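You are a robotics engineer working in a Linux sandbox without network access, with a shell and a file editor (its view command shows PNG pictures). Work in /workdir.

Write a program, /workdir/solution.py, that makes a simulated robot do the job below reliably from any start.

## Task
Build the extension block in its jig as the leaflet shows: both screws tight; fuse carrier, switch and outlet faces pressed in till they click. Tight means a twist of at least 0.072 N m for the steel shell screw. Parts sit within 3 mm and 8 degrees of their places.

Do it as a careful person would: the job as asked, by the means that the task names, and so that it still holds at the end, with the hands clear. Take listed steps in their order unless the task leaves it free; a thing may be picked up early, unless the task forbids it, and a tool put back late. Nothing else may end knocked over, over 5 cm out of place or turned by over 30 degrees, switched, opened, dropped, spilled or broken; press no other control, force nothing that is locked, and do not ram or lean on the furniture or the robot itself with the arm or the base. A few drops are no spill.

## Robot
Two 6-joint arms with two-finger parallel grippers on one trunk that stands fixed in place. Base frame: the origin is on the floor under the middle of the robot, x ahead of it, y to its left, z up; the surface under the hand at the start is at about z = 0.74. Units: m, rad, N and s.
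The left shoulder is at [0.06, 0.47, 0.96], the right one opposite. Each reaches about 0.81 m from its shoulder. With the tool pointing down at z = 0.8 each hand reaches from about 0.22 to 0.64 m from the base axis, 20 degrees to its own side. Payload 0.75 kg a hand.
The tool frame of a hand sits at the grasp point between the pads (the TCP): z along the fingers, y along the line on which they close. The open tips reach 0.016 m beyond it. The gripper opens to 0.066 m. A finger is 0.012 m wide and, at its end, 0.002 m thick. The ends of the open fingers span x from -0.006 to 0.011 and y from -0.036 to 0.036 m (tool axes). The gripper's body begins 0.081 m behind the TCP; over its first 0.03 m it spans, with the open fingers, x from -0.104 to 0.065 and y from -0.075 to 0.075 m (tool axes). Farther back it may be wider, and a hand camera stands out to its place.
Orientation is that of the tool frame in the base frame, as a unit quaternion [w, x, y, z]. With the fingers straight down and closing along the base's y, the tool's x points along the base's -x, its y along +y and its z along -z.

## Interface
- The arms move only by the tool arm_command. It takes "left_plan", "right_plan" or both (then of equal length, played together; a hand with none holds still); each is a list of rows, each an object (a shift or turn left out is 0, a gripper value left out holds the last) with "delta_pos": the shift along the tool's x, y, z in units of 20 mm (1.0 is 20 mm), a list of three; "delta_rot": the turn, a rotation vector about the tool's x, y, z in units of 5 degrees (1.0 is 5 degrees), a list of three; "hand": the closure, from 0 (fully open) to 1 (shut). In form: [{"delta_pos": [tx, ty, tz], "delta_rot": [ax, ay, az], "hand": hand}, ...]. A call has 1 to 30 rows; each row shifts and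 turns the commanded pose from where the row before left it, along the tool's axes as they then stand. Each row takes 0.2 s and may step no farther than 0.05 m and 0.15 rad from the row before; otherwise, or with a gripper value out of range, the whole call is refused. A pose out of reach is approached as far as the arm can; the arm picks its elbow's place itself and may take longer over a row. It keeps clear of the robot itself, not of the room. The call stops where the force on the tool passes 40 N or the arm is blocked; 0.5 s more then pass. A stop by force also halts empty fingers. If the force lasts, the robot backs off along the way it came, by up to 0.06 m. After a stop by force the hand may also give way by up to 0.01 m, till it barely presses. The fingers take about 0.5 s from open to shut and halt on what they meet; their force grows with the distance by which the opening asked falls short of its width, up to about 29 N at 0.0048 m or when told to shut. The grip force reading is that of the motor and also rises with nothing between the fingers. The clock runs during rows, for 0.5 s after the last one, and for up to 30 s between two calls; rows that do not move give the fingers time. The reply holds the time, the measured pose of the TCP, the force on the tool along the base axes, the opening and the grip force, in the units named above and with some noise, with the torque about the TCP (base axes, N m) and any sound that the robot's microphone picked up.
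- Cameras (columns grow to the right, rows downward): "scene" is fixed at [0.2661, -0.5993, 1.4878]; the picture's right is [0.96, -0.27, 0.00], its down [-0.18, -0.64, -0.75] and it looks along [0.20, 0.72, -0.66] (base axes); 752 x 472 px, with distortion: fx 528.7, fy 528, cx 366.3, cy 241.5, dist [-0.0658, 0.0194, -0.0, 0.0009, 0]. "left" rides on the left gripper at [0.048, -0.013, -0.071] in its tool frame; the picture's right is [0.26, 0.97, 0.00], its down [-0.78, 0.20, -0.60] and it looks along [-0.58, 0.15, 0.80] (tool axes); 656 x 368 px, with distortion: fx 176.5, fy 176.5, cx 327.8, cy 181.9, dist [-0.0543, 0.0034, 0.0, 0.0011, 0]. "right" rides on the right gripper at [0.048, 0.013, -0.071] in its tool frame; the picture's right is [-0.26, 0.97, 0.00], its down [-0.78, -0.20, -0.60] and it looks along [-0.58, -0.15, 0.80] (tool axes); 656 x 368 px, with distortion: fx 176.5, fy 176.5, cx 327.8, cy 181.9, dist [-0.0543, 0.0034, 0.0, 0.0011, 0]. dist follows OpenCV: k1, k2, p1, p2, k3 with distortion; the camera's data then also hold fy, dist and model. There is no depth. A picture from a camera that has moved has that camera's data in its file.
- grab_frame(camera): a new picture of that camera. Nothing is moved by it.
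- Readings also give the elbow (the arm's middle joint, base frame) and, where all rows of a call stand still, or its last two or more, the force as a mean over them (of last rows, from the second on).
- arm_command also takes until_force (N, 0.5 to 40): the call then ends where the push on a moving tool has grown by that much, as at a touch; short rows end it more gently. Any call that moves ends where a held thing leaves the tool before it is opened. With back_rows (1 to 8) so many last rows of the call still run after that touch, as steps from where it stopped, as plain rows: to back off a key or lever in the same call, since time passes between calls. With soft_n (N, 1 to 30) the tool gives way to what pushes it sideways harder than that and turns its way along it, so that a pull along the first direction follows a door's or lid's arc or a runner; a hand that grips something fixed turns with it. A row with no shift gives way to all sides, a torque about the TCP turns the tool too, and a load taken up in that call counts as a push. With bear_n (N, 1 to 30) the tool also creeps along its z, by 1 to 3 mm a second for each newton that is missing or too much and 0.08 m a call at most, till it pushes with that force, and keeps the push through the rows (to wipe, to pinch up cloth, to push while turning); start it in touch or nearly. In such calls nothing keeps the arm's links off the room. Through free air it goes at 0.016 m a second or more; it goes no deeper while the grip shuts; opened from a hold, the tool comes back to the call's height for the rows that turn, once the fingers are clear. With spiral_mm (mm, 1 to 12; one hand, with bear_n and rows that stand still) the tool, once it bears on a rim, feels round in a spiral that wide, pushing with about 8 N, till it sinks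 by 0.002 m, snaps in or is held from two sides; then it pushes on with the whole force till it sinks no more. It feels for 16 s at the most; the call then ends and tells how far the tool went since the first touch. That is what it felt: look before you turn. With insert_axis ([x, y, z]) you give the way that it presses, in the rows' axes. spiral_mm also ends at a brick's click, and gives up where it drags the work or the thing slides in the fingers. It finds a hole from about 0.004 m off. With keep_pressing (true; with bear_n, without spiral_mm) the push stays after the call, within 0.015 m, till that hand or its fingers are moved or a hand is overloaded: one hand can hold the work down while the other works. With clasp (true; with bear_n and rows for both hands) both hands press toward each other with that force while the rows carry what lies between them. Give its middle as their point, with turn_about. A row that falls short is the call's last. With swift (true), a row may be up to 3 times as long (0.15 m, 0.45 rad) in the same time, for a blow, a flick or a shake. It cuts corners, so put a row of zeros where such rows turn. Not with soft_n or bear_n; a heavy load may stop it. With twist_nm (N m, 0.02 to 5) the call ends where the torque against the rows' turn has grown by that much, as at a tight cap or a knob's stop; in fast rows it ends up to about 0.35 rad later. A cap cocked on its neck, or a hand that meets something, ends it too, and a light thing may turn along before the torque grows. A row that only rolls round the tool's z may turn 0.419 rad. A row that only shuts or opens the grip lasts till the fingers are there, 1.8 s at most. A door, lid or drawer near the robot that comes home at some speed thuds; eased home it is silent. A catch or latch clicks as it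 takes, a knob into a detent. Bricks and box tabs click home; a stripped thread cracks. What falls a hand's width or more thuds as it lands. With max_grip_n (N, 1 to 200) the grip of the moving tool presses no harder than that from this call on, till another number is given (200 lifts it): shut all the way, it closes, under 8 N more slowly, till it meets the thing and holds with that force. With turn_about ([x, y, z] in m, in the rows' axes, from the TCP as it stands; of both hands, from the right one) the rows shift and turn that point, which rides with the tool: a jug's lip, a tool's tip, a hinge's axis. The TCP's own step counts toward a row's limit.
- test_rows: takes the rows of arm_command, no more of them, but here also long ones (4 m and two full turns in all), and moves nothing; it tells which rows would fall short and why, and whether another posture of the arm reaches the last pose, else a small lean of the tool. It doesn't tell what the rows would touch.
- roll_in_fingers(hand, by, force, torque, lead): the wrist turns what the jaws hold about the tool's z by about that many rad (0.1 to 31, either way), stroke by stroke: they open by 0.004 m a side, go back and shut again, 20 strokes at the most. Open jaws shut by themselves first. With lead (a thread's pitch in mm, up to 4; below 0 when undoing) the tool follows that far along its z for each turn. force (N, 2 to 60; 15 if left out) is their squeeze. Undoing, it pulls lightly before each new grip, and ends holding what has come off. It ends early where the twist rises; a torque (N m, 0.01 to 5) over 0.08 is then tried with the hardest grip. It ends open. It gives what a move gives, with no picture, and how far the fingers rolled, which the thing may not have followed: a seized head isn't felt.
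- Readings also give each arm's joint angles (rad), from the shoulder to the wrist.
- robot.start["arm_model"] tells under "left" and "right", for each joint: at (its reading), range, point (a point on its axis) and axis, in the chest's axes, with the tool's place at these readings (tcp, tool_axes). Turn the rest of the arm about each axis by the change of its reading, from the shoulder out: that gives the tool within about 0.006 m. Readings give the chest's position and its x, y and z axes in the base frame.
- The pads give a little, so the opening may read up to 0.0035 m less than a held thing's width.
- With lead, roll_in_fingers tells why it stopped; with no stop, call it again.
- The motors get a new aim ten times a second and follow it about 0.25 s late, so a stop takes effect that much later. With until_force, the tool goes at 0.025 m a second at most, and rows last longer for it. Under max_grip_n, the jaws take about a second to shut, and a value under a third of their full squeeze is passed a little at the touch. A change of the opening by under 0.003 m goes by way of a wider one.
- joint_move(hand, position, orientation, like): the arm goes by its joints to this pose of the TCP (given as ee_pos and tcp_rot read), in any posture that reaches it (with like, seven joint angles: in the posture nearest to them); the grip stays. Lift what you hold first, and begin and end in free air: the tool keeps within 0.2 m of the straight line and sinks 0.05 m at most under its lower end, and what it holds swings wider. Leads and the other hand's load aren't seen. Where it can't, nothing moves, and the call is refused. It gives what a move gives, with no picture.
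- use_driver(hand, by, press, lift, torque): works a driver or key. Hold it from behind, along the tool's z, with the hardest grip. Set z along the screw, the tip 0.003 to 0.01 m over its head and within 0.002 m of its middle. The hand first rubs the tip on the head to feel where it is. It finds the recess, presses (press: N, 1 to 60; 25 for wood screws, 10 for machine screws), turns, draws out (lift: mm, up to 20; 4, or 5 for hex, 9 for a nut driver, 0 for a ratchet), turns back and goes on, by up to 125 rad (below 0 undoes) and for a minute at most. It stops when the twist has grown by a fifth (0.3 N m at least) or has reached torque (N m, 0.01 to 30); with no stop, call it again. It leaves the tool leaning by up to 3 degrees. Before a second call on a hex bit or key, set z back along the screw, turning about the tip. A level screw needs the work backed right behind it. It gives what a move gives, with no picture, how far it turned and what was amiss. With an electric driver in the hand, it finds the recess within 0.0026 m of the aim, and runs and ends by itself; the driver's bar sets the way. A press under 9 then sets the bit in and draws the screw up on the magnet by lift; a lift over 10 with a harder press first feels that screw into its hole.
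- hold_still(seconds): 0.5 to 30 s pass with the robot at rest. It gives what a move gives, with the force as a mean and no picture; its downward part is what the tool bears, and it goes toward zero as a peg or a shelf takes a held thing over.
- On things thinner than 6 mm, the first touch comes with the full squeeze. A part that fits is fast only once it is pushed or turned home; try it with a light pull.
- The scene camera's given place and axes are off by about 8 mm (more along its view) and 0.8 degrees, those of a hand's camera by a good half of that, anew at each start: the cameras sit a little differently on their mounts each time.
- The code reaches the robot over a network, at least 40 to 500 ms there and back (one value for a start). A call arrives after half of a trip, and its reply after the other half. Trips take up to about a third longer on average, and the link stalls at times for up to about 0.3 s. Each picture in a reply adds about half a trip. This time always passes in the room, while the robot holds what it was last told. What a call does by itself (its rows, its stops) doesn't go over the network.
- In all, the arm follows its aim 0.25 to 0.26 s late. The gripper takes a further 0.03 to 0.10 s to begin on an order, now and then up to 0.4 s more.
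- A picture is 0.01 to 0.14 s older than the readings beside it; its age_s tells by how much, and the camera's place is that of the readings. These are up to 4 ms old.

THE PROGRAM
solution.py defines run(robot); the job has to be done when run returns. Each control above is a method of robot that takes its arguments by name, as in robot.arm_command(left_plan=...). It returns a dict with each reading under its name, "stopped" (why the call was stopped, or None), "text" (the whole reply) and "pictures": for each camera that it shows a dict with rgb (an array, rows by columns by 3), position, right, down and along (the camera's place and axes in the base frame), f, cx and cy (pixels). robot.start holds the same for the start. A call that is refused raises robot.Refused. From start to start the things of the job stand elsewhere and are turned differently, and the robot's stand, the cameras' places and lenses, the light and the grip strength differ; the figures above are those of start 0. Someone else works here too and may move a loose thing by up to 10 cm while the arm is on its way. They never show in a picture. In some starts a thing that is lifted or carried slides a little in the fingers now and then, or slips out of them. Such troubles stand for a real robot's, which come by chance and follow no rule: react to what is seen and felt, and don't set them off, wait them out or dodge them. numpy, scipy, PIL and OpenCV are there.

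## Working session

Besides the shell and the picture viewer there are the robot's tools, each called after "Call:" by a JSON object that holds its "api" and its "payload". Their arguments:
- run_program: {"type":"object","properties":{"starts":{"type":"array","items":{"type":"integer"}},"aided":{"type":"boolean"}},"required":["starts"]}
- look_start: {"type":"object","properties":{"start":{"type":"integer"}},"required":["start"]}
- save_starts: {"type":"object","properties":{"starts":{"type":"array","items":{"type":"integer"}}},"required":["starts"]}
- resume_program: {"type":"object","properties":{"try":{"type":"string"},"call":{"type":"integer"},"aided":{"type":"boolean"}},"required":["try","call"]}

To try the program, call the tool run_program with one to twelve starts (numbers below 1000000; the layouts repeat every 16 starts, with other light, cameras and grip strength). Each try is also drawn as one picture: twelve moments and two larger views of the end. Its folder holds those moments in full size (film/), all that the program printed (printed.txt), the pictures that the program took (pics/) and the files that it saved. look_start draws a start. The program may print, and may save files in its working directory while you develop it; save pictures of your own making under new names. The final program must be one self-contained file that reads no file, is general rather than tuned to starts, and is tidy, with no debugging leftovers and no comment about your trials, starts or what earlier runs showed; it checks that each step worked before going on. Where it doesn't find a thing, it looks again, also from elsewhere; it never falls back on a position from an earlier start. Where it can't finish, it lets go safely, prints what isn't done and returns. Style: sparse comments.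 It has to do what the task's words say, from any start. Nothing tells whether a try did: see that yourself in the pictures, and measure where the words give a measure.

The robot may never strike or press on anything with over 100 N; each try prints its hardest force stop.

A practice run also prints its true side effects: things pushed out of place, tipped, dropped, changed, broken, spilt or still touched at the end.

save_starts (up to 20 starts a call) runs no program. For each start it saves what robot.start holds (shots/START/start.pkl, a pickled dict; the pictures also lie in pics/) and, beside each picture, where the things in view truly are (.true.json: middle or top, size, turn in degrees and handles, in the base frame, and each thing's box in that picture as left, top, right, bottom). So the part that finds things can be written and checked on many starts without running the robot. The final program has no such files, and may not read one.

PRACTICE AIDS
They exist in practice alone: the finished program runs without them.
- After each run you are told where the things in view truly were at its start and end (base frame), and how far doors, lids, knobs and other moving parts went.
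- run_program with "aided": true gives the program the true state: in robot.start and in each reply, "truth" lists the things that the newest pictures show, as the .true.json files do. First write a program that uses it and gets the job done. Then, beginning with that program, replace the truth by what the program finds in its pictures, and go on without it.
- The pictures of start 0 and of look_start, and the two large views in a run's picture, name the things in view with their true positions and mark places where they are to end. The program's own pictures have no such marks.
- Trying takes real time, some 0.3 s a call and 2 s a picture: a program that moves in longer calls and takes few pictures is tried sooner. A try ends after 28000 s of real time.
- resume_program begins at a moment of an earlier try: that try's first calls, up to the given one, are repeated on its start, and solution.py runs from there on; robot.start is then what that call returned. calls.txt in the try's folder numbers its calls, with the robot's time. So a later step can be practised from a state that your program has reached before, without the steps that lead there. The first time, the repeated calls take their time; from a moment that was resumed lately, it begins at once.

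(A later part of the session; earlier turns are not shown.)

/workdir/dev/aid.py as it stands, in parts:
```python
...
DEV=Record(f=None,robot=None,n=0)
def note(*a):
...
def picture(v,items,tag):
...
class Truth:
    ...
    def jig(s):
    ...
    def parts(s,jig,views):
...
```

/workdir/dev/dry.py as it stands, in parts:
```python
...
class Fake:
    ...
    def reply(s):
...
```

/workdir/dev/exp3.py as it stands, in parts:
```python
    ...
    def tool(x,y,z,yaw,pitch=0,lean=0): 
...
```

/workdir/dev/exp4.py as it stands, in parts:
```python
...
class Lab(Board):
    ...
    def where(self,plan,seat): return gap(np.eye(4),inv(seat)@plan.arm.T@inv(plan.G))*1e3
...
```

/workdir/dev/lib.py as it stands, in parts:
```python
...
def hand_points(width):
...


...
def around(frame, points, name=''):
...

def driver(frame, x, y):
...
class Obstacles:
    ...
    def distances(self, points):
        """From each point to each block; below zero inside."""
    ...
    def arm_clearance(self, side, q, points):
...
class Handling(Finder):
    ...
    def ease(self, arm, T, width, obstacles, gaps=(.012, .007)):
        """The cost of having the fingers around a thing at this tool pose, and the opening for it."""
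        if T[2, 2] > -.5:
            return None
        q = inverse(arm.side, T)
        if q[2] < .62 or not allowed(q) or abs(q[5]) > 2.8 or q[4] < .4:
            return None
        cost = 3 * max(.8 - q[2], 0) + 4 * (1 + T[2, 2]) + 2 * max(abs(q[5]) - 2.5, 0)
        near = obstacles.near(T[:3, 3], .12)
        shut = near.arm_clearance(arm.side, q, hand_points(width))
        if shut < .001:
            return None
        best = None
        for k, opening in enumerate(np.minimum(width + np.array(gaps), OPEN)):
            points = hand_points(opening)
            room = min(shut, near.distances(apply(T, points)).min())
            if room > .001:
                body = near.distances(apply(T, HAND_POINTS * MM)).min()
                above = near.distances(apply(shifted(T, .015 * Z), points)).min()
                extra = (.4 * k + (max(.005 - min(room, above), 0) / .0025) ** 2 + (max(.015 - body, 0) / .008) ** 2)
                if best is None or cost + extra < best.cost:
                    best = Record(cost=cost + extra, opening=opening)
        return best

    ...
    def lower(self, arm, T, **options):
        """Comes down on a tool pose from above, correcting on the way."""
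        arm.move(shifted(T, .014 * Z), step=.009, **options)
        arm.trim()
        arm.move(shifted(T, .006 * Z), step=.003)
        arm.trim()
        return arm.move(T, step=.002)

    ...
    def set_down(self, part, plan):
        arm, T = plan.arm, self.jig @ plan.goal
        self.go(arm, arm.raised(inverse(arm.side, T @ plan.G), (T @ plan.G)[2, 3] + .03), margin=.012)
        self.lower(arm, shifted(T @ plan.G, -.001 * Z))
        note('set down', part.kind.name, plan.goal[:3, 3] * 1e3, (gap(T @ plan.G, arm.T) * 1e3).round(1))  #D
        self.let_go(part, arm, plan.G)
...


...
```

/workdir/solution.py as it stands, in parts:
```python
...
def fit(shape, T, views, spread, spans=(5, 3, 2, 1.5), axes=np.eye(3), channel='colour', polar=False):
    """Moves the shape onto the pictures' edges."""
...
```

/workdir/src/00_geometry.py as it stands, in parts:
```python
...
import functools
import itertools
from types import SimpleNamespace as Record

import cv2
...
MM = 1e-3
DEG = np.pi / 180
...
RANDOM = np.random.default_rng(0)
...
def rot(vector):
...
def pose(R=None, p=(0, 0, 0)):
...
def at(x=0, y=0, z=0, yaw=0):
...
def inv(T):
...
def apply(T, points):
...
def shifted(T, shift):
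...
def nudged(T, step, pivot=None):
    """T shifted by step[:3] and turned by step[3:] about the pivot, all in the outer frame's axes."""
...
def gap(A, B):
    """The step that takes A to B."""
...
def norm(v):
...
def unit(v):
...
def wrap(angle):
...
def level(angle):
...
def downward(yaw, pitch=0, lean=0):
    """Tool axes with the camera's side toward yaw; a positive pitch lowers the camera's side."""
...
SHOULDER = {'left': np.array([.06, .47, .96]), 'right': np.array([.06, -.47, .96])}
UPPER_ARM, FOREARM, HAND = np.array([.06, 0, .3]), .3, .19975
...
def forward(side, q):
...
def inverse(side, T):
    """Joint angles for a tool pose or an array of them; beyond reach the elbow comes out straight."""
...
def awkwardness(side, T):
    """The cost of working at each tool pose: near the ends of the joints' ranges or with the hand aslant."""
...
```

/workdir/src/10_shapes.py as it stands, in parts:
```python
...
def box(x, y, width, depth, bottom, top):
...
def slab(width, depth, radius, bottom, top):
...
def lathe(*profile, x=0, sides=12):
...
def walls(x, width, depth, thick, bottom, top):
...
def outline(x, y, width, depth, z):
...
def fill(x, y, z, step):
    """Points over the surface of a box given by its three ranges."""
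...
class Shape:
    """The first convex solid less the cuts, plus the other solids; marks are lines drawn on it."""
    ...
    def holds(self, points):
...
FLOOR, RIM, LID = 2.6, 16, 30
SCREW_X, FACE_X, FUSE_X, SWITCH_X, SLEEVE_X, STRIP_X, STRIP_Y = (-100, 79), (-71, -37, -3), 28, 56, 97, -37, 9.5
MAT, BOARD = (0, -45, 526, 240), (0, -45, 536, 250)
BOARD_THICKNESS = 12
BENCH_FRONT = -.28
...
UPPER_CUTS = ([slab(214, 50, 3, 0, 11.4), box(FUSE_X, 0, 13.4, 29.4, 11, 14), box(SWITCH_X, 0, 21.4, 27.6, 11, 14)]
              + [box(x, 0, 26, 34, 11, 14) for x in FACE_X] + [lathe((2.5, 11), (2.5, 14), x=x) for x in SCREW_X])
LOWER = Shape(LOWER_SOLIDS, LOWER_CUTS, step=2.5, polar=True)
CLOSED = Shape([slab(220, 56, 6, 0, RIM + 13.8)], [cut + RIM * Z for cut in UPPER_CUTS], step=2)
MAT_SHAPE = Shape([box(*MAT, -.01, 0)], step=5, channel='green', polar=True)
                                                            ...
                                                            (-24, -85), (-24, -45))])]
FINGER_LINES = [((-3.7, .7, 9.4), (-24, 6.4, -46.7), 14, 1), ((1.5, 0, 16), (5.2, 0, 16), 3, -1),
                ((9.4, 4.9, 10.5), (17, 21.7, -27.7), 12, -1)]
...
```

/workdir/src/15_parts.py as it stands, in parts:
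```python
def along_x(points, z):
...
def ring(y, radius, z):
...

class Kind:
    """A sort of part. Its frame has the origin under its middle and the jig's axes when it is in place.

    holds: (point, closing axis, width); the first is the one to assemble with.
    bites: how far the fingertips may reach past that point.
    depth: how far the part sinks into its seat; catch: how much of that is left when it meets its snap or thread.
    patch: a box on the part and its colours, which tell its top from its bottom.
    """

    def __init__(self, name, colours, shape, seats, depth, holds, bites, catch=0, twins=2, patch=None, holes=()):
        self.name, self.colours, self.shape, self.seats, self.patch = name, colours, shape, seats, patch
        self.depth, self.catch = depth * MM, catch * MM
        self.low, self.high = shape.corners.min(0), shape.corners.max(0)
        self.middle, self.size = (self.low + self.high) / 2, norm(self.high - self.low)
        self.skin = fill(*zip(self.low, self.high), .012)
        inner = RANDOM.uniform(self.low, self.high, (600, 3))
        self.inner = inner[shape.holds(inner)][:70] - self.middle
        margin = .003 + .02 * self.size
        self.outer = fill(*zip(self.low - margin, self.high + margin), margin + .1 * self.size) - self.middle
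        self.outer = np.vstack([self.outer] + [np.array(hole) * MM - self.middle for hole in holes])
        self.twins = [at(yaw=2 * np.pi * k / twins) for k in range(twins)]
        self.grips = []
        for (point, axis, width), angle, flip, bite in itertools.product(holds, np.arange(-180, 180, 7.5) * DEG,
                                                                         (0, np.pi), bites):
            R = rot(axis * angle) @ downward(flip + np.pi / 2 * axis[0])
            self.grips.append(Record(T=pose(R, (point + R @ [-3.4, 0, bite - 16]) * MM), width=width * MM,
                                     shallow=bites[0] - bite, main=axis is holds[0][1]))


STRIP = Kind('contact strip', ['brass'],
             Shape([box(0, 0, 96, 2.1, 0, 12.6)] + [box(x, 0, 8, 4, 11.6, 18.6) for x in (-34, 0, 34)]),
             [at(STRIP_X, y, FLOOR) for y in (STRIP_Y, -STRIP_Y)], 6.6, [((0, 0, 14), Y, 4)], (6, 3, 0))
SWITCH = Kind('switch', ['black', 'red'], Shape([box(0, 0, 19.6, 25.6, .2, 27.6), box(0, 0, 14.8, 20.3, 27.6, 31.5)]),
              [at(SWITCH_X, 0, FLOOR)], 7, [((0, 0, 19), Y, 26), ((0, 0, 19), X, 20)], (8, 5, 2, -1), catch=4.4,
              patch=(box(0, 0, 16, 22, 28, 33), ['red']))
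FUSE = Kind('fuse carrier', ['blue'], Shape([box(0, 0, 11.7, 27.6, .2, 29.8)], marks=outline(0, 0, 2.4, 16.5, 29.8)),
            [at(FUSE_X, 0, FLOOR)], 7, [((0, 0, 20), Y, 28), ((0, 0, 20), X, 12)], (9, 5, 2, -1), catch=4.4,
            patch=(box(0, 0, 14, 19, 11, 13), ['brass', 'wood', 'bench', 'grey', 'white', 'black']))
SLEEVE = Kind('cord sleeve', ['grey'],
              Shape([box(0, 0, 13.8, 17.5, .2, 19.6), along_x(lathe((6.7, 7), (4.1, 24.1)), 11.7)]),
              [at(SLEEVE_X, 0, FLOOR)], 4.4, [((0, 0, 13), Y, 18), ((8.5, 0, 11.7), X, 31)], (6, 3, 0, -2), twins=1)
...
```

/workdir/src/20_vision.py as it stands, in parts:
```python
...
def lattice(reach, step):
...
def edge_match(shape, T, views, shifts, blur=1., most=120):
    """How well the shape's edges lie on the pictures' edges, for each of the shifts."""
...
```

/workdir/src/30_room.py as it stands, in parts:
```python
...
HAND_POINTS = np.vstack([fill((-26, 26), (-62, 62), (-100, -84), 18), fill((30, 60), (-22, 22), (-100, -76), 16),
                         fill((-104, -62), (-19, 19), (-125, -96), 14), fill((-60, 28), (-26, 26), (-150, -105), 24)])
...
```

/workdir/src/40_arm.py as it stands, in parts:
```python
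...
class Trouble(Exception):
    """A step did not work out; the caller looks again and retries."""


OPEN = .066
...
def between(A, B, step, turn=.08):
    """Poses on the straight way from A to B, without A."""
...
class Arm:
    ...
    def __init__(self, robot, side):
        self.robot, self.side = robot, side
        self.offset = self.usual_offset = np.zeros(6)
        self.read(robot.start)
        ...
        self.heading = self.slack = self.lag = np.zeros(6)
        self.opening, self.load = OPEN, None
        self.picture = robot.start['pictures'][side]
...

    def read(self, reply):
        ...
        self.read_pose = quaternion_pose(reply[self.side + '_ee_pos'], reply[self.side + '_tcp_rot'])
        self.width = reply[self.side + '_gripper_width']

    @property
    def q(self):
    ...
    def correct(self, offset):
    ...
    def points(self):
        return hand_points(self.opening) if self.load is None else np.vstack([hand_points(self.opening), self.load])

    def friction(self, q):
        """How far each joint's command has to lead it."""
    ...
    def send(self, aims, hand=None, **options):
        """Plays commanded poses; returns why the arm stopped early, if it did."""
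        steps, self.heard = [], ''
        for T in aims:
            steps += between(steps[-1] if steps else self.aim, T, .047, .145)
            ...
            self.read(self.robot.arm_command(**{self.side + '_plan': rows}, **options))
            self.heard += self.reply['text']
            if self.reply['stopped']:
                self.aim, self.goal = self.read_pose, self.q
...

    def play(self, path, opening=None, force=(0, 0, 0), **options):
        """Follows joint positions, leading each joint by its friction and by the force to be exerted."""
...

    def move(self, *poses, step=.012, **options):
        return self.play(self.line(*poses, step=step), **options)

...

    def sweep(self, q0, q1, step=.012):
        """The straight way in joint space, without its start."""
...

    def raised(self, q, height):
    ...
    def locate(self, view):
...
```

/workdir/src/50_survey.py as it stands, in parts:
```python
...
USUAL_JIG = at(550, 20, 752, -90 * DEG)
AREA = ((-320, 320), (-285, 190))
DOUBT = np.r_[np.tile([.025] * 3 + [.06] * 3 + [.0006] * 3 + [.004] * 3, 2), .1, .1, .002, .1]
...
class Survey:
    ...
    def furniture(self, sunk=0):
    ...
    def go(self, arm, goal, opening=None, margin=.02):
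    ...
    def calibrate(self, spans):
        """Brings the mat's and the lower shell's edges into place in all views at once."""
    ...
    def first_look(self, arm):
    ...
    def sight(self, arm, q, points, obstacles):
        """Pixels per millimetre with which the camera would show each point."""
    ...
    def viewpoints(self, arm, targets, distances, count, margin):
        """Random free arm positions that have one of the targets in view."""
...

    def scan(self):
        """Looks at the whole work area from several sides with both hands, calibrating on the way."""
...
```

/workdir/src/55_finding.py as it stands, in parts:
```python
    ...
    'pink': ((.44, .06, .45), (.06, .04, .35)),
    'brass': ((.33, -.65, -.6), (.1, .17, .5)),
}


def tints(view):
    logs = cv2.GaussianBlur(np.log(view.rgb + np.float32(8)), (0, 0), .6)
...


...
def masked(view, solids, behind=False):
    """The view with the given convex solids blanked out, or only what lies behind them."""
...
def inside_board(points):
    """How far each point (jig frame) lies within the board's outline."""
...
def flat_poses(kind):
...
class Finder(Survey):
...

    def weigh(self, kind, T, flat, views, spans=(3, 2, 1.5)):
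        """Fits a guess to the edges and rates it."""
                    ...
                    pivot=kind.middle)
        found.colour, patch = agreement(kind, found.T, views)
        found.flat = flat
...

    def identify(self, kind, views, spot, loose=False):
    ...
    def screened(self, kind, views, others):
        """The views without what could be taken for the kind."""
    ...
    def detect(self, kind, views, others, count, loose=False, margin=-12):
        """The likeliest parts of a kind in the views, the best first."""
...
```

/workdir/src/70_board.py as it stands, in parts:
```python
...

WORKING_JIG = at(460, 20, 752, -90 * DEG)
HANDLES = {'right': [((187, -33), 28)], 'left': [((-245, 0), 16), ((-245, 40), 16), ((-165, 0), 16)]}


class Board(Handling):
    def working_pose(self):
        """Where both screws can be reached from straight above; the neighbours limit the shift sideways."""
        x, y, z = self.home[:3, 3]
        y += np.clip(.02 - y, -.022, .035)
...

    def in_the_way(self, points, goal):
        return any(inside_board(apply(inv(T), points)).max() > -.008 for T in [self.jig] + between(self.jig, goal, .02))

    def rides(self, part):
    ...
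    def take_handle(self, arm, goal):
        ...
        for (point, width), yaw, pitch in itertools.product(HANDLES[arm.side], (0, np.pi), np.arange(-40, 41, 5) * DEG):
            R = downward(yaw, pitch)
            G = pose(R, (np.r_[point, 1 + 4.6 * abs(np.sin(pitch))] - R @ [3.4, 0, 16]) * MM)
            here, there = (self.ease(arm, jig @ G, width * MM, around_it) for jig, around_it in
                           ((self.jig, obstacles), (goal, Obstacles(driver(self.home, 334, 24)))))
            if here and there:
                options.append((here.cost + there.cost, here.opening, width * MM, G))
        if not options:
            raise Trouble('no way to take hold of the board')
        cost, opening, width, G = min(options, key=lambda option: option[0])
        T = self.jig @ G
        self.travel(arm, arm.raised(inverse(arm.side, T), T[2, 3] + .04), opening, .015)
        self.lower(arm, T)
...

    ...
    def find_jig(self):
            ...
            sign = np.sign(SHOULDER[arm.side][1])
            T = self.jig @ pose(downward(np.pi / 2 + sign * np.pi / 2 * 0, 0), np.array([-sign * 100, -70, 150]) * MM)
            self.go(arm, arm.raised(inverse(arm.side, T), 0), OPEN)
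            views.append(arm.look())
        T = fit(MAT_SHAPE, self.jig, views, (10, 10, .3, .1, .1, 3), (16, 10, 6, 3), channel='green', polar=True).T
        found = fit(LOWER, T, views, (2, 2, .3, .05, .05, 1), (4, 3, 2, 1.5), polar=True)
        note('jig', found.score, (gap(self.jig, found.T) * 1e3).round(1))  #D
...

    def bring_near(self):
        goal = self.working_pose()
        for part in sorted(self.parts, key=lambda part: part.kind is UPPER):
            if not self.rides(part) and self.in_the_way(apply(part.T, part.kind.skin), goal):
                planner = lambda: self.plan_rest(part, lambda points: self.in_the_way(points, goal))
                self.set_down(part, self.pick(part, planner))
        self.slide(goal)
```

```bash
cd /workdir; python3 - <<'E'
def sub(f,a,b):
    s=open(f).read(); assert s.count(a)>=1,(f,a); open(f,'w').write(s.replace(a,b,1))
def cut(f,a,b,new):
    s=open(f).read(); i=s.index(a); j=s.index(b,i) if b else len(s); open(f,'w').write(s[:i]+new+s[j:])

f='src/15_parts.py'
cut(f,'class Kind:','# ---' if False else None,'''class Kind:
    """A sort of part. Its frame has the origin under its middle and the jig's axes when it is in place.

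    holds: (point, closing axis, width); the first is the one to assemble with.
    bites: how far the fingertips may reach past that point.
    depth: how far the part sinks into its seat; catch: how much of that is left when it meets its snap or thread.
    foot: half the length and width of its underside; lean: its tilt about x and y while it seeks its seat.
    patch: a box on the part and its colours, which tell its top from its bottom.
    """

    def __init__(self, name, colours, shape, seats, holds, bites, depth, foot, lean, catch=0, twins=2, patch=None,
                 holes=()):
        self.name, self.colours, self.shape, self.seats, self.patch = name, colours, shape, seats, patch
        self.depth, self.catch = depth * MM, catch * MM
        self.foot, self.lean = np.r_[foot, 0] * MM, np.r_[lean, 0] * DEG
        self.low, self.high = shape.corners.min(0), shape.corners.max(0)
        self.middle, self.size = (self.low + self.high) / 2, norm(self.high - self.low)
        self.skin = fill(*zip(self.low, self.high), .012)
        inner = RANDOM.uniform(self.low, self.high, (600, 3))
        self.inner = inner[shape.holds(inner)][:70] - self.middle
        margin = .003 + .02 * self.size
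        self.outer = fill(*zip(self.low - margin, self.high + margin), margin + .1 * self.size) - self.middle
        self.outer = np.vstack([self.outer] + [np.array(hole) * MM - self.middle for hole in holes])
        self.twins = [at(yaw=2 * np.pi * k / twins) for k in range(twins)]
        self.grips = []
        for (point, axis, width), angle, flip, bite, twin in itertools.product(
                holds, np.arange(-180, 180, 7.5) * DEG, (0, np.pi), bites, self.twins[:max(1, twins // 2)]):
            R = rot(axis * angle) @ downward(flip + np.pi / 2 * axis[0])
            self.grips.append(Record(T=twin @ pose(R, (point + R @ [-PAD_X, 0, bite - 16]) * MM), width=width * MM,
                                     cost=.12 * (bites[0] - bite), seating=axis is holds[0][1] and R[2, 2] < -.6))


STRIP = Kind('contact strip', ['brass'],
             Shape([box(0, 0, 96, 2.1, 0, 12.6)] + [box(x, 0, 8, 4, 11.6, 18.6) for x in (-34, 0, 34)]),
             [at(STRIP_X, y, FLOOR) for y in (STRIP_Y, -STRIP_Y)], [((0, 0, 14), Y, 4)], (6, 3, 0),
             depth=6.6, foot=(46, 0), lean=(0, 1.5))
SWITCH = Kind('switch', ['black', 'red'], Shape([box(0, 0, 19.6, 25.6, .2, 27.6), box(0, 0, 14.8, 20.3, 27.6, 31.5)]),
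              [at(SWITCH_X, 0, FLOOR)], [((0, 0, 19), Y, 26), ((0, 0, 19), X, 20)], (8, 5, 2, -1),
              depth=7, foot=(10, 13), lean=(3, 3), catch=4.4, patch=(box(0, 0, 16, 22, 28, 33), ['red']))
FUSE = Kind('fuse carrier', ['blue'], Shape([box(0, 0, 11.7, 27.6, .2, 29.8)], marks=outline(0, 0, 2.4, 16.5, 29.8)),
            [at(FUSE_X, 0, FLOOR)], [((0, 0, 20), Y, 28), ((0, 0, 20), X, 12)], (9, 5, 2, -1),
            depth=7, foot=(6, 14), lean=(2.5, 4), catch=4.4,
            patch=(box(0, 0, 14, 19, 11, 13), ['brass', 'wood', 'bench', 'grey', 'white', 'black']))
SLEEVE = Kind('cord sleeve', ['grey'],
              Shape([box(0, 0, 13.8, 17.5, .2, 19.6), along_x(lathe((6.7, 7), (4.1, 24.1)), 11.7)]),
              [at(SLEEVE_X, 0, FLOOR)], [((0, 0, 13), Y, 18), ((8.5, 0, 11.7), X, 31)], (6, 3, 0, -2),
              depth=4.4, foot=(7, 9), lean=(3, 3), twins=1)
UPPER = Kind('upper shell', ['white'], Shape([slab(220, 56, 6, 0, 13.8)], UPPER_CUTS, step=2),
             [at(0, 0, RIM)], [((x, 0, 8), Y, 56) for x in (3, -22, 28)], (5, 2),
             depth=4.5, foot=(0, 25), lean=(1.5, 0), twins=1,
             holes=[(x + a, b, 12) for x in FACE_X + (SWITCH_X,) for a in (-5, 0, 5) for b in (-8, -3, 3, 8)])
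SCREW = Kind('screw', ['steel'], Shape([lathe((4.5, 16.2), (4.5, 19.4)), lathe((2.1, 0), (2.1, 16.2))], step=1),
             [at(x, 0, LID - 16) for x in SCREW_X], [((0, 0, 18), Y, 9)], (4, 2),
             depth=16, foot=(0, 2), lean=(4, 0), catch=8, twins=12)
FACE = Kind('outlet face', ['pink'], Shape([slab(31, 38.8, 3, 6.8, 11.8), box(0, 0, 25, 33, 0, 6.8)],
                                           marks=ring(9.5, 2.4, 11.8) + ring(-9.5, 2.4, 11.8)),
            [at(x, 0, LID - 7) for x in FACE_X], [((0, 0, 9.5), Y, 39), ((0, 0, 9.5), X, 31)], (4, 1.5),
            depth=7, foot=(12.5, 16.5), lean=(2.5, 2.5), catch=4)
KINDS = STRIP, SWITCH, FUSE, SLEEVE, UPPER, SCREW, FACE


class Part:
    """T is its pose; grip is the pose of the tool that holds it, in the part's frame."""

    def __init__(self, kind, T):
        self.kind, self.seat, self.grip = kind, None, None
        self.place(T)

    def place(self, T):
        self.T = T
        if self.kind is SCREW and abs(T[2, 2]) < .9:
            self.T = T @ at(yaw=np.arctan2(T[2, 1], T[2, 0]))

    @property
    def centre(self):
        return apply(self.T, self.kind.middle)

    def block(self):
        return around(self.T, self.kind.shape.corners / MM, 'part')

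    def solids(self):
        return [apply(self.T, solid * MM) for solid in self.kind.shape.solids]


''')
sub('src/10_shapes.py','FINGER_LINES =','PAD_X = 3.4\nFINGER_LINES =')

f='src/40_arm.py'
sub(f,'''    """A step did not work out; the caller looks again and retries."""
''','''    """A step did not work out; the caller retries."""


class Lost(Trouble):
    """The part is not where it was thought to be."""
''')
sub(f,'''        self.opening, self.load = OPEN, None''','''        self.opening, self.part, self.heard = OPEN, None, \'\'''')
sub(f,'''        return hand_points(self.opening) if self.load is None else np.vstack([hand_points(self.opening), self.load])''',
'''        load = [apply(inv(self.part.grip), self.part.kind.skin)] if self.part else []
        return np.vstack([hand_points(self.opening), *load])''')
sub(f,"        steps, self.heard = [], ''\n","        steps = []\n")
sub(f,"            self.heard += self.reply['text']\n","")
sub(f,"        self.width = reply[self.side + '_gripper_width']\n","        self.width = reply[self.side + '_gripper_width']\n        self.sounds += re.findall(r'snap|pop|crack', ' '.join(re.findall(r'heard: .*', reply['text'])))\n")
sub(f,"self.opening, self.part, self.heard = OPEN, None, ''","self.opening, self.part = OPEN, None")
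sub(f,"        self.robot, self.side = robot, side\n","        self.robot, self.side, self.sounds = robot, side, []\n")
sub('src/00_geometry.py','import itertools\n','import itertools\nimport re\n')
cut(f,'    def move(self','    def sweep','''    def move(self, *poses, step=.012, fine=False, **options):
        return self.play(self.line(*poses, step=step, fine=fine), **options)

    def stay(self, rows, **options):
        return self.play([self.goal] * rows, **options)

    def settle(self):
        """Goes on from where the arm is; the waist rests in the middle of its friction."""
        self.goal = self.q
        self.heading, self.slack = self.heading * [0, 1, 1, 1, 1, 1], self.slack * [0, 1, 1, 1, 1, 1]

    def trim(self):
        """Learns from how far the free arm has missed its goal."""
        self.lag = np.clip(self.lag + (self.goal - self.q) * [0, .8, .6, .6, .6, .6], -.02, .02)
        self.settle()

    def without_waist(self, T):
        """T swung about the fingertips into the arm's present plane, since the waist only moves in jerks."""
        tips, wrist, waist = apply(T, .022 * Z), apply(T, -HAND * Z), self.goal[0]
        for _ in range(2):
            swing = level(waist + np.pi / 2) @ (wrist - SHOULDER[self.side]) / (wrist - tips)[2]
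            T = nudged(T, np.r_[0, 0, 0, level(waist) * swing], tips)
            wrist = apply(T, -HAND * Z)
        return T

    def line(self, *poses, step=.012, fine=False, start=None):
        ends = [forward(self.side, self.goal) if start is None else start]
        ends += [self.without_waist(T) if fine else T for T in poses]
        return [inverse(self.side, T) for a, b in zip(ends, ends[1:]) for T in between(a, b, step)]

''')

f='src/50_survey.py'
sub(f,"AREA = ((-320, 320), (-285, 190))","AREA = ((-320, 320), (-285, 190))")
cut(f,'    def scan(self):',None,'''    def tour(self, arm, points, count, distances, screens, margin):
        """Goes to the places that show the points best, each from more than one side; yields at each."""
        options = self.viewpoints(arm, points, distances, 20 + 18 * count, margin)
        if not options:
            return
        sights = np.minimum([self.sight(arm, q, points, screens) for q in options], .136 / distances[0]) ** 2
        sides = unit(np.array([(forward(arm.side, q) @ arm.mount)[:3, 3] for q in options]) - points.mean(0))
        best, fresh, chosen = np.zeros((2, len(points))), np.ones(len(options)), []
        for _ in range(min(count, len(options))):
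            gain = (np.maximum(sights - best[0], 0) + .6 * (np.clip(sights, best[1], best[0]) - best[1]) + .1 * sights)
            k = np.argmax((gain.sum(1) + 1e-6) * fresh)
            chosen.append(options[k])
            best = np.sort(np.vstack([best, sights[k]]), 0)[:0:-1]
            fresh *= np.minimum(norm(sides - sides[k]) / .6, 1)
        while chosen:
            q = chosen.pop(int(np.argmin([norm((q - arm.goal) * [3, 3, 2, 1, 1, 1]) for q in chosen])))
            try:
                self.go(arm, q, OPEN, .85 * margin)
            except Trouble:
                continue
            yield

    def tour_half(self, arm):
        xs, ys = (np.arange(low + 20, high, 40) for low, high in AREA)
        points = apply(self.home, np.array([[x, y, 0] for x in xs for y in ys]) * MM)
        mine = norm(points - SHOULDER[arm.side]) < norm(points - SHOULDER[arm.side] * [1, -1, 1]) + .05
        drivers = Obstacles([b for b in self.furniture() if b.name == 'driver'])
        return self.tour(arm, points[mine], 7, (.16, .32), drivers, .04)

    def scan(self):
        """Looks at the whole work area from several sides with both hands, calibrating on the way."""
        for arm in self.arms.values():
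            self.first_look(arm)
            for done, _ in enumerate(self.tour_half(arm)):
                self.views.append(arm.look())
                self.calibrate((16, 10, 6) if done < 3 else (8, 4))
        self.calibrate((4, 3, 2, 1.5))


''')

f='src/55_finding.py'
s=open(f).read().rstrip('\n')+'''

    def look(self, arm, exact=False):
        """A close picture, in which the board, or the shell alone, tells where the hand truly is."""
        view = arm.look()
        if arm.part:
            arm.part.T = view.tool @ inv(arm.part.grip)
        lid = [part for part in self.parts if part.kind is UPPER and part.seat is not None]
        clear = [masked(view, [solid for part in self.parts if part not in lid for solid in part.solids()])]
        shell, pivot, T = CLOSED if lid else LOWER, apply(inv(self.jig), view.tool[:3, 3]), self.jig
        stages = [([MAT_SHAPE], (2, 2, 1.2, .25, .25, .25), (8, 5)), ([MAT_SHAPE, shell], (1.5, 1.5, 1, .2, .2, .2), (4, 3, 2))]
        for shapes, spread, spans in stages + [([shell], (.7, .7, .5, .1, .1, .2), (2, 1.5, 1.5))] * exact:
            found = fit(shapes, T, clear, spread, spans, pivot=pivot)
            T = found.T
        arm.correct(wrap(inverse(arm.side, self.jig @ inv(T) @ view.tool) - view.read_q))
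        before = view.tool  #D
        arm.locate(view)
        note('   look', found.score, int(found.count), (gap(before, view.tool) * 1e3).round(1))  #D
        picture(view, [(MAT_SHAPE, self.jig), (shell, self.jig)], 'look')  #D
        return view

    def inspect(self, spot, reach, count, distances):
        """Pictures of a spot's surroundings from several sides."""
        arm = min(self.arms.values(), key=lambda arm: norm(spot - SHOULDER[arm.side]))
        points = np.r_[spot[:2], self.jig[2, 3] + .008] + lattice((reach, reach, 0), reach / 2)
        screens = Obstacles([b for b in self.obstacles().blocks if b.name in ('driver', 'shell', 'neighbour')])
        return [self.look(arm) for _ in self.tour(arm, points, count, distances, screens, .03)]

    def find(self, part, views=(), spots=None):
        """Looks for a part until close pictures confirm it: where it was, then around there, then everywhere."""
        kind, views, loose = part.kind, list(views), not views
        others = [other for other in self.parts if other is not part]
        spots, tried, best = [part.centre] if spots is None else list(spots), [], None
        for scope in 'near', 'wide', 'wide', None:
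            for spot in spots:
                close = self.inspect(spot, 400 * kind.size + 8, 3, (.12 + .3 * kind.size, .17 + .3 * kind.size))
                found = self.identify(kind, self.screened(kind, close, others), spot, loose)
                note('  find', kind.name, scope, found and (found.worth, found.score, found.colour), found and DEV.robot.err(kind, found.T))  #D
                [picture(view, [(kind.shape, found.T)], 'find') for view in close if found]  #D
                if found and found.worth > SURE:
                    return part.place(found.T)
                best = found if found and (best is None or found.worth > best.worth) else best
                views, tried = views + close, tried + [spot]
            if scope == 'near':
                views += self.inspect(part.centre, 120, 3, (.17, .28))
            elif scope:
                views = [self.look(arm) for arm in self.arms.values() for _ in self.tour_half(arm)]
            spots = [apply(found.T, kind.middle) for found in self.detect(kind, views, others, 1, loose, 0)] if scope else []
            spots = [spot for spot in spots if scope == 'wide' or all(norm(spot - old) > .008 for old in tried)][:2]
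        if best is None or best.worth < .6:
            raise Trouble(f'the {kind.name} was not found')
        part.place(best.T)

    def take_stock(self):
        doubts = []
        for kind in FACE, FUSE, SWITCH, STRIP, UPPER, SLEEVE, SCREW:
            count = len(kind.seats)
            found = self.detect(kind, self.views, self.parts, count)
            spare = [apply(f.T, kind.middle) for f in found[count:count + 2]]
            for k in range(count):
                part = Part(kind, found[k].T if k < len(found) else self.jig @ at(0, -110))
                self.parts.append(part)
                note('stock', kind.name, k < len(found) and (round(found[k].worth, 2), found[k].flat), DEV.robot.err(kind, part.T))  #D
                if k >= len(found) or found[k].worth < 1 or part.T[2, 2] < .7:
                    doubts.append((part, [part.centre] + spare))
        for view in self.views:
            view.cache.clear()
        for part, spots in doubts:
            self.find(part, self.views, spots)
        self.views = []


'''
s=s.replace("def tints(view):","SURE = .85\n\n\ndef tints(view):").replace("    'brass': ((.33, -.65, -.6), (.1, .17, .5)),\n}\n\n\nSURE","    'brass': ((.33, -.65, -.6), (.1, .17, .5)),\n}\nSURE")
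open(f,'w').write(s)
E
cat > src/60_handling.py <<'E'
# ---------------------------------------------------------------- picking up and setting down

SHELL_BLOCKS = (walls(0, 214, 50, 3, 0, RIM) + [box(0, 0, 214, 50, 0, 7)] + [box(x, 0, 10, 10, 0, 27) for x in SCREW_X]
                + [box(a * 94, b * 23.3, 8, 2.4, 0, 20) for a in (-1, 1) for b in (-1, 1)])
WORKING_X = .415


class Handling(Finder):
    def obstacles(self, without=None, sunk=0):
        if not self.parts:
            return super().obstacles()
        return Obstacles(self.furniture(sunk) + [around(self.jig, solid, 'shell') for solid in SHELL_BLOCKS]
                         + [part.block() for part in self.parts if part is not without and part.grip is None])

    def working_pose(self):
        return self.home @ at(y=min(WORKING_X - self.home[0, 3], 0) / MM)

    def crowding(self, arm, T, width, obstacles, gaps=(.012, .007)):
        """The cost of having the fingers around a thing at this tool pose, and the opening for it."""
        near, best = obstacles.near(T[:3, 3], .17), (np.inf, OPEN)
        shut = near.arm_clearance(arm.side, inverse(arm.side, T), hand_points(width))
        for k, opening in enumerate(np.minimum(width + np.array(gaps), OPEN)):
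            if shut > .001 and best[0] > .4 * k:
                clearances = near.distances(apply(T, hand_points(opening))).min(1)
                above = near.distances(apply(shifted(T, .015 * Z), hand_points(opening))).min()
                room, body = min(shut, clearances.min(), above), clearances[-len(HAND_POINTS):].min()
                cost = .4 * k + (max(.005 - room, 0) / .0025) ** 2 + (max(.015 - body, 0) / .008) ** 2
                best = min(best, (cost if room > .001 else np.inf, opening))
        return best

    def put_costs(self, arm, kind, places, G, seating):
        """The cost of the arm's posture at each place; a part that seeks its seat leans outward."""
        tools = places @ G
        if not seating:
            return awkwardness(arm.side, tools)
        out = unit((tools[:, :3, 3] - SHOULDER[arm.side]) * [1, 1, 0])
        aslant = np.abs(np.cross(out, tools[:, :3, 1])[:, 2])
        tools[:, :3, 3] += out * norm(kind.lean) * HAND
        return 2 * (awkwardness(arm.side, tools) + aslant * (kind is SCREW))

    def plan(self, part, goals, seating=False, arms=None):
        """The best arm and grip to take the part to one of the goals, each a cost and a pose in the jig's frame."""
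        kind, best = part.kind, Record(cost=np.inf, part=part)
        if not goals:
            return best
        here, there = self.obstacles(part, 3), self.obstacles(part, 0 if seating else 3)
        extra, places = np.array([cost for cost, _ in goals]), self.jig @ np.array([T for _, T in goals])
        places[:, 2, 3] += (kind.catch + .003) * (seating and kind in (SCREW, FACE))
        if part.grip is None:
            grips = [grip for grip in kind.grips if grip.seating or not seating]
            tools = part.T @ np.array([grip.T for grip in grips])
            options = [(cost + grip.cost, arm, grip) for arm in self.arms.values()
                       for cost, grip in zip(awkwardness(arm.side, tools), grips) if cost < np.inf]
        else:
            options = [(0, arm, Record(T=part.grip, width=arm.opening)) for arm in self.arms.values() if arm.part is part]
        checks = 0
        for cost, arm, grip in sorted(options, key=lambda option: option[0]):
            if cost + extra.min() > best.cost - .05 or checks > 2500:
                break
            puts = extra + self.put_costs(arm, kind, places, grip.T, seating)
            if cost + puts.min() >= best.cost - .05:
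                continue
            crowded, opening = self.crowding(arm, part.T @ grip.T, grip.width, here) if part.grip is None else (0, OPEN)
            for k in np.argsort(puts)[:12]:
                checks += 1
                total = cost + crowded + puts[k]
                if total >= best.cost - .05:
                    break
                total += self.crowding(arm, places[k] @ grip.T, grip.width, there, (.007,))[0] * (1 + seating)
                if total < best.cost:
                    best = Record(cost=total, part=part, arm=arm, G=grip.T, width=grip.width, opening=opening,
                                  pick_cost=cost + crowded, goal=goals[k][1])
        return best

    def plan_seating(self, part, seat):
        return self.plan(part, [(0, seat @ twin) for twin in part.kind.twins], True)

    def plan_rest(self, part, seats):
        """To a free place that is handy for one of the seats; the part ends upright or a quarter turn nearer to it."""
        kind, cell, low = part.kind, .005, np.array([-.48, -.3, 0])
        grid = low + cell * np.moveaxis(np.indices((192, 80, 1)), 0, -1)[:, :, 0]
        inside = inside_board(grid)
        grid[..., 2] = -BOARD_THICKNESS * MM * (inside < 0)
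        things = Obstacles([b for b in self.obstacles(part).blocks if b.name not in ('bench', 'board')])
        room = np.array([things.distances(apply(self.jig, row + .005 * Z)).min(1) for row in grid])
        bench = np.minimum(np.abs(grid[..., 0]) - BOARD[2] / 2 * MM - .008,
                           apply(inv(self.home) @ self.jig, grid)[..., 1] - BENCH_FRONT)
        room = np.minimum(room, np.where(inside > 0, inside + .012 * (kind is UPPER), bench))
        spots, work = grid[::3, ::3].reshape(-1, 3), self.working_pose()
        later = np.where(spots[:, 2:] < 0, apply(self.jig, spots), apply(work, spots))
        handy = [norm((later - shoulder)[:, :2]) for shoulder in SHOULDER.values()
                 if min(norm(((work @ seat)[:3, 3] - shoulder)[:2]) for seat in seats) < .61]
        fixed = 25 * np.clip(np.min(handy, 0) - .55, 0, .2) + 1. * (spots[:, 2] < 0) + 1.5 * norm(spots - [0, -.11, 0])
        tips = [np.eye(3)] if part.T[2, 2] > -.5 else [R for R in flat_poses(kind) if abs(R[2, 2]) < .5]
        goals, wanted = [], .03 if kind is SCREW else .022
        for tip, yaw in itertools.product(tips, np.arange(0, 360, 30) * DEG):
            R = rot(Z * yaw) @ tip
            skin = (kind.skin - kind.middle) @ R.T
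            index = np.clip((spots[:, None, :2] + skin[:, :2] - low[:2]) / cell + .5, 0, np.array(room.shape) - 1).astype(int)
            free = room[index[..., 0], index[..., 1]].min(1)
            costs = fixed + (np.maximum(wanted - free, 0) / .012) ** 2 + .2 * abs(np.sin(yaw)) + 99 * (free < .006)
            foot = -(kind.shape.corners - kind.middle) @ R[2]
            goals += [(costs[k], pose(R, spots[k] + Z * foot.max() - R @ kind.middle)) for k in np.argsort(costs)[:120:2]
                      if costs[k] < 99]
        return self.plan(part, goals)

    def lower(self, arm, T, **options):
        """Comes down on a tool pose from above, correcting on the way."""
        arm.move(shifted(T, .014 * Z), step=.009, **options)
        arm.trim()
        arm.move(shifted(T, .006 * Z), step=.003, fine=True)
        arm.trim()
        return arm.move(T, step=.002, fine=True)

    def rise(self, arm, height):
        arm.settle()
        T = arm.T
        path = arm.line(shifted(T, .012 * Z), step=.004, fine=True)
        return arm.play(path + list(arm.sweep(path[-1], arm.raised(path[-1], T[2, 3] + height))))

    def refit(self, part, view):
        kind, T = part.kind, part.T
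        views = self.screened(kind, [view], [other for other in self.parts if other is not part])
        flat, shifts = np.abs(T[2, :3]).max() > .995, lattice((7, 7, 0), 1)
        fits = []
        for turn in (0, -10, 10)[:1 if kind is UPPER or kind is SCREW and flat else 3]:
            start = nudged(T, np.r_[0, 0, 0, 0, 0, turn * DEG], part.centre)
            match = edge_match(kind.shape, start, views, shifts, 1.2) - (norm(shifts) / .03) ** 2
            for shift in [shifts[match.argmax()]] + [0 * Z] * (turn == 0):
                fits.append(self.weigh(kind, shifted(start, shift), flat, views, (2, 2, .4, .3, .3, 5) if flat else (2, 2, 1, 3, 3, 4)))
        found = max(fits, key=lambda found: found.worth)
        note('  refit', kind.name, found.worth, found.score, found.colour, (gap(T, found.T) * 1e3).round(1), DEV.robot.err(kind, found.T))  #D
        picture(view, [(kind.shape, found.T)], 'refit')  #D
        if found.worth < (.55 if kind is SCREW else .7):
            raise Lost(f'the {kind.name} is not where it was')
        part.place(found.T)

    def see_held(self, part, arm, view):
        """Corrects the grip by a picture; the part may have slid down or swung in the fingers."""
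        kind, T, axes = part.kind, view.tool @ inv(part.grip), view.tool[:3, :3]
        pivot, down = apply(part.grip, np.array([PAD_X, 0, 11]) * MM), unit(axes[:, 1] * axes[2, 1] - Z)
        fits = []
        for slide, swing in [(0, 0), (2.5, 0), (5, 0), (8, 0), (0, 7), (0, -7), (0, 15), (0, -15)]:
            start = nudged(T, np.r_[down * slide * MM, axes[:, 1] * swing * DEG], apply(T, pivot))
            found = fit([kind.shape], start, [view], (.8, .3, .6, .4, 1.5, .4), (3, 2, 1.5), axes, pivot)
            fits.append((found.score - .03 * (slide + abs(swing) > 0) - .004 * (slide + abs(swing)), found.T))
        score, found = max(fits, key=lambda entry: entry[0])
        note('  held', kind.name, np.round([f[0] for f in fits], 2), (gap(inv(view.tool) @ T @ pose(p=pivot), inv(view.tool) @ found @ pose(p=pivot)) * 1e3).round(1), 'tilt', np.arccos(min(found[2, 2], 1)) / DEG, DEV.robot.true(kind, found)['tilt'])  #D
        picture(view, [(kind.shape, found)], 'held')  #D
        part.T, part.grip = found, inv(found) @ view.tool

    def check_hold(self, arm):
        if abs(arm.width - arm.opening + .0012) > .0025:
            raise Lost(f'the {arm.part.kind.name} is not held as it should be')

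    def pick(self, plan):
        if plan.cost == np.inf:
            raise Trouble(f'no way to grip the {plan.part.kind.name}')
        part, arm = plan.part, plan.arm
        note('pick', part.kind.name, arm.side, 'cost', plan.cost, plan.pick_cost, 'tilt', np.arccos(-(part.T @ plan.G)[2, 2]) / DEG, 'q', inverse(arm.side, part.T @ plan.G))  #D
        for _ in range(3):
            T, planned = part.T @ plan.G, part.centre
            self.go(arm, arm.raised(inverse(arm.side, T @ at(z=-28)), T[2, 3] + .035), max(plan.opening, .04), .015)
            self.refit(part, self.look(arm))
            if norm(part.centre - planned) < .005:
                break
        T = part.T @ plan.G
        cost, opening = self.crowding(arm, T, plan.width, self.obstacles(part, 3))
        if cost + awkwardness(arm.side, T) > plan.pick_cost + 1:
            raise Trouble(f'the planned grip does not suit the {part.kind.name}')
        self.lower(arm, T, opening=opening)
        if norm(gap(T, arm.T)[:3]) > .0012:
            arm.trim()
            arm.move(T, step=.001, fine=True)
        note('  at', (gap(T, arm.T) * 1e3).round(1))  #D
        arm.settle()
        arm.stay(5, opening=0)
        slip = gap(np.eye(4), inv(T) @ arm.T) * [1, 0, 1, 0, 1, 0]
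        part.grip, arm.part, arm.opening = plan.G @ nudged(np.eye(4), slip), part, plan.width
        note('  width', arm.width * 1e3, (gap(T, arm.T) * 1e3).round(1))  #D
        self.check_hold(arm)
        self.rise(arm, .03)
        self.check_hold(arm)

    def let_go(self, arm, by=.009):
        part, arm.part = arm.part, None
        part.T, part.grip = arm.T @ inv(part.grip), None
        arm.settle()
        arm.stay(4, opening=min(arm.opening + by, OPEN))

    def carry(self, arm, goal, height):
        """Takes the held part to a height over a pose in the jig's frame, and looks how it is held there."""
        part = arm.part
        T = shifted(self.jig @ goal @ part.grip, Z * height)
        self.go(arm, arm.raised(inverse(arm.side, T), T[2, 3] + .018), margin=.012)
        arm.move(T, step=.005)
        arm.trim()
        self.check_hold(arm)
        self.see_held(part, arm, self.look(arm, True))

    def set_down(self, plan):
        part, arm = plan.part, plan.arm
        self.carry(arm, plan.goal, .018)
        T = self.jig @ plan.goal
        self.lower(arm, shifted(T @ part.grip, -.0012 * Z))
        note('set down', part.kind.name, plan.goal[:3, 3] * 1e3, (gap(T @ part.grip, arm.T) * 1e3).round(1), DEV.robot.true(part.kind, T)['tilt'])  #D
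        self.let_go(arm, .012)
        part.place(shifted(T, gap(T, part.T)[:3] * [1, 1, 0]))
        self.rise(arm, .04)
        note('  ', DEV.robot.err(part.kind, part.T))  #D

    def recover(self, part, trouble):
        """Leaves the hands empty and the part's place known."""
        note('TROUBLE', trouble)  #D
        for arm in self.arms.values():
            if arm.part and abs(arm.width - arm.opening) < .004:
                self.rise(arm, .03)
                plan = self.plan_rest(part, part.kind.seats)
                if plan.cost < np.inf:
                    try:
                        return self.set_down(plan)
                    except Trouble:
                        pass
            if arm.part:
                trouble = Lost()
                self.let_go(arm, .012)
            if arm.T[2, 3] < self.jig[2, 3] + .06:
                self.rise(arm, .04)
        if isinstance(trouble, Lost):
            self.find(part)

    def shift(self, part, seats):
        plan = self.plan_rest(part, seats)
        self.pick(plan)
        self.set_down(plan)


E
python3 - <<'E'
def sub(f,a,b):
    s=open(f).read(); assert s.count(a)>=1,(f,a); open(f,'w').write(s.replace(a,b,1))
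def cut(f,a,b,new):
    s=open(f).read(); i=s.index(a); j=s.index(b,i) if b else len(s); open(f,'w').write(s[:i]+new+s[j:])
f='/workdir/src/55_finding.py'
cut(f,'    def weigh(','        found.colour','''    def weigh(self, kind, T, flat, views, spread=None):
        """Fits a guess to the edges and rates it."""
        spread = spread or ((3, 3, .6, .3, .3, 8) if flat else (3, 3, 2, 8, 8, 8))
        found = fit([kind.shape], T, views, spread, (3, 2, 1.5), pivot=kind.middle)
''')
f='/workdir/src/70_board.py'
sub(f,"WORKING_JIG = at(460, 20, 752, -90 * DEG)\n","")
cut(f,'    def working_pose','    def in_the_way','')
cut(f,"            R = downward(yaw, pitch)","        T = self.jig @ G","""            R = downward(yaw, pitch)
            G = pose(R, (np.r_[point, 1 + 4.6 * abs(np.sin(pitch))] - R @ [PAD_X, 0, 16]) * MM)
            cost = awkwardness(arm.side, np.array([self.jig, goal]) @ G).sum()
            if cost < np.inf:
                crowded, opening = self.crowding(arm, self.jig @ G, width * MM, obstacles)
                cost += crowded + self.crowding(arm, goal @ G, width * MM, Obstacles(driver(self.home, 334, 24)))[0]
                options.append((cost, opening, width * MM, G))
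        cost, opening, width, G = min(options, key=lambda option: option[0], default=[np.inf] * 4)
        if cost == np.inf:
            raise Trouble('no way to take hold of the board')
""")
sub(f,"T = fit(MAT_SHAPE, self.jig, views, (10, 10, .3, .1, .1, 3), (16, 10, 6, 3), channel='green', polar=True).T","T = fit([MAT_SHAPE], self.jig, views, (10, 10, .3, .1, .1, 3), (16, 10, 6, 3)).T")
sub(f,"found = fit(LOWER, T, views, (2, 2, .3, .05, .05, 1), (4, 3, 2, 1.5), polar=True)","found = fit([MAT_SHAPE, LOWER], T, views, (2, 2, .3, .05, .05, 1), (4, 3, 2, 1.5))")
sub(f,"downward(np.pi / 2 + sign * np.pi / 2 * 0, 0)","downward(np.pi / 2)")
cut(f,'    def bring_near',None,'''    def bring_near(self):
        """Clears the bench in front of the board and pulls the board to where the hands reach every seat."""
        goal = self.working_pose()
        for _ in range(25):
            blocking = [part for part in self.parts
                        if not self.rides(part) and self.in_the_way(apply(part.T, part.kind.skin), goal)]
            if not blocking:
                return self.slide(goal)
            part = blocking[RANDOM.integers(len(blocking))] if self.stuck else max(blocking, key=lambda part: part.kind.size)
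            try:
                self.shift(part, part.kind.seats)
                self.stuck = False
            except Trouble as trouble:
                self.stuck = True
                self.recover(part, trouble)
        raise Trouble('the bench in front of the board could not be cleared')


''')
sub(f,"class Board(Handling):\n","class Board(Handling):\n    stuck = False\n\n")
E
cat src/70_board.py | sed -n 1,45p
```

```text
# ---------------------------------------------------------------- sliding the board

HANDLES = {'right': [((187, -33), 28)], 'left': [((-245, 0), 16), ((-245, 40), 16), ((-165, 0), 16)]}


class Board(Handling):
    stuck = False

    def in_the_way(self, points, goal):
        return any(inside_board(apply(inv(T), points)).max() > -.008 for T in [self.jig] + between(self.jig, goal, .02))

    def rides(self, part):
        local = inv(self.jig) @ part.T
        return (apply(local, part.kind.shape.corners)[:, 2].min() > -.003
                and inside_board(apply(local, part.kind.middle)) > (.025 if part.kind is UPPER else .006))

    def take_handle(self, arm, goal):
        obstacles = Obstacles([b for b in self.obstacles(sunk=3).blocks if b.name != 'fixture'])
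        options = []
        for (point, width), yaw, pitch in itertools.product(HANDLES[arm.side], (0, np.pi), np.arange(-40, 41, 5) * DEG):
            R = downward(yaw, pitch)
            G = pose(R, (np.r_[point, 1 + 4.6 * abs(np.sin(pitch))] - R @ [PAD_X, 0, 16]) * MM)
            cost = awkwardness(arm.side, np.array([self.jig, goal]) @ G).sum()
            if cost < np.inf:
                crowded, opening = self.crowding(arm, self.jig @ G, width * MM, obstacles)
                cost += crowded + self.crowding(arm, goal @ G, width * MM, Obstacles(driver(self.home, 334, 24)))[0]
                options.append((cost, opening, width * MM, G))
        cost, opening, width, G = min(options, key=lambda option: option[0], default=[np.inf] * 4)
        if cost == np.inf:
            raise Trouble('no way to take hold of the board')
        T = self.jig @ G
        self.travel(arm, arm.raised(inverse(arm.side, T), T[2, 3] + .04), opening, .015)
        self.lower(arm, T)
        arm.stay(5, opening=0)
        arm.opening = width
        note('handle', arm.side, cost, G[:3, 3] * 1e3, arm.width * 1e3, (gap(T, arm.T) * 1e3).round(1))  #D

    def slide(self, goal):
        """Both hands take the board by its fixtures and slide it."""
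        arms, start = list(self.arms.values()), self.jig
        riders = [part for part in self.parts if self.rides(part)]
        for arm in arms:
            self.travel(arm, inverse(arm.side, PARKED[arm.side]), None, .02)
        for arm in arms:
            self.take_handle(arm, goal)
```

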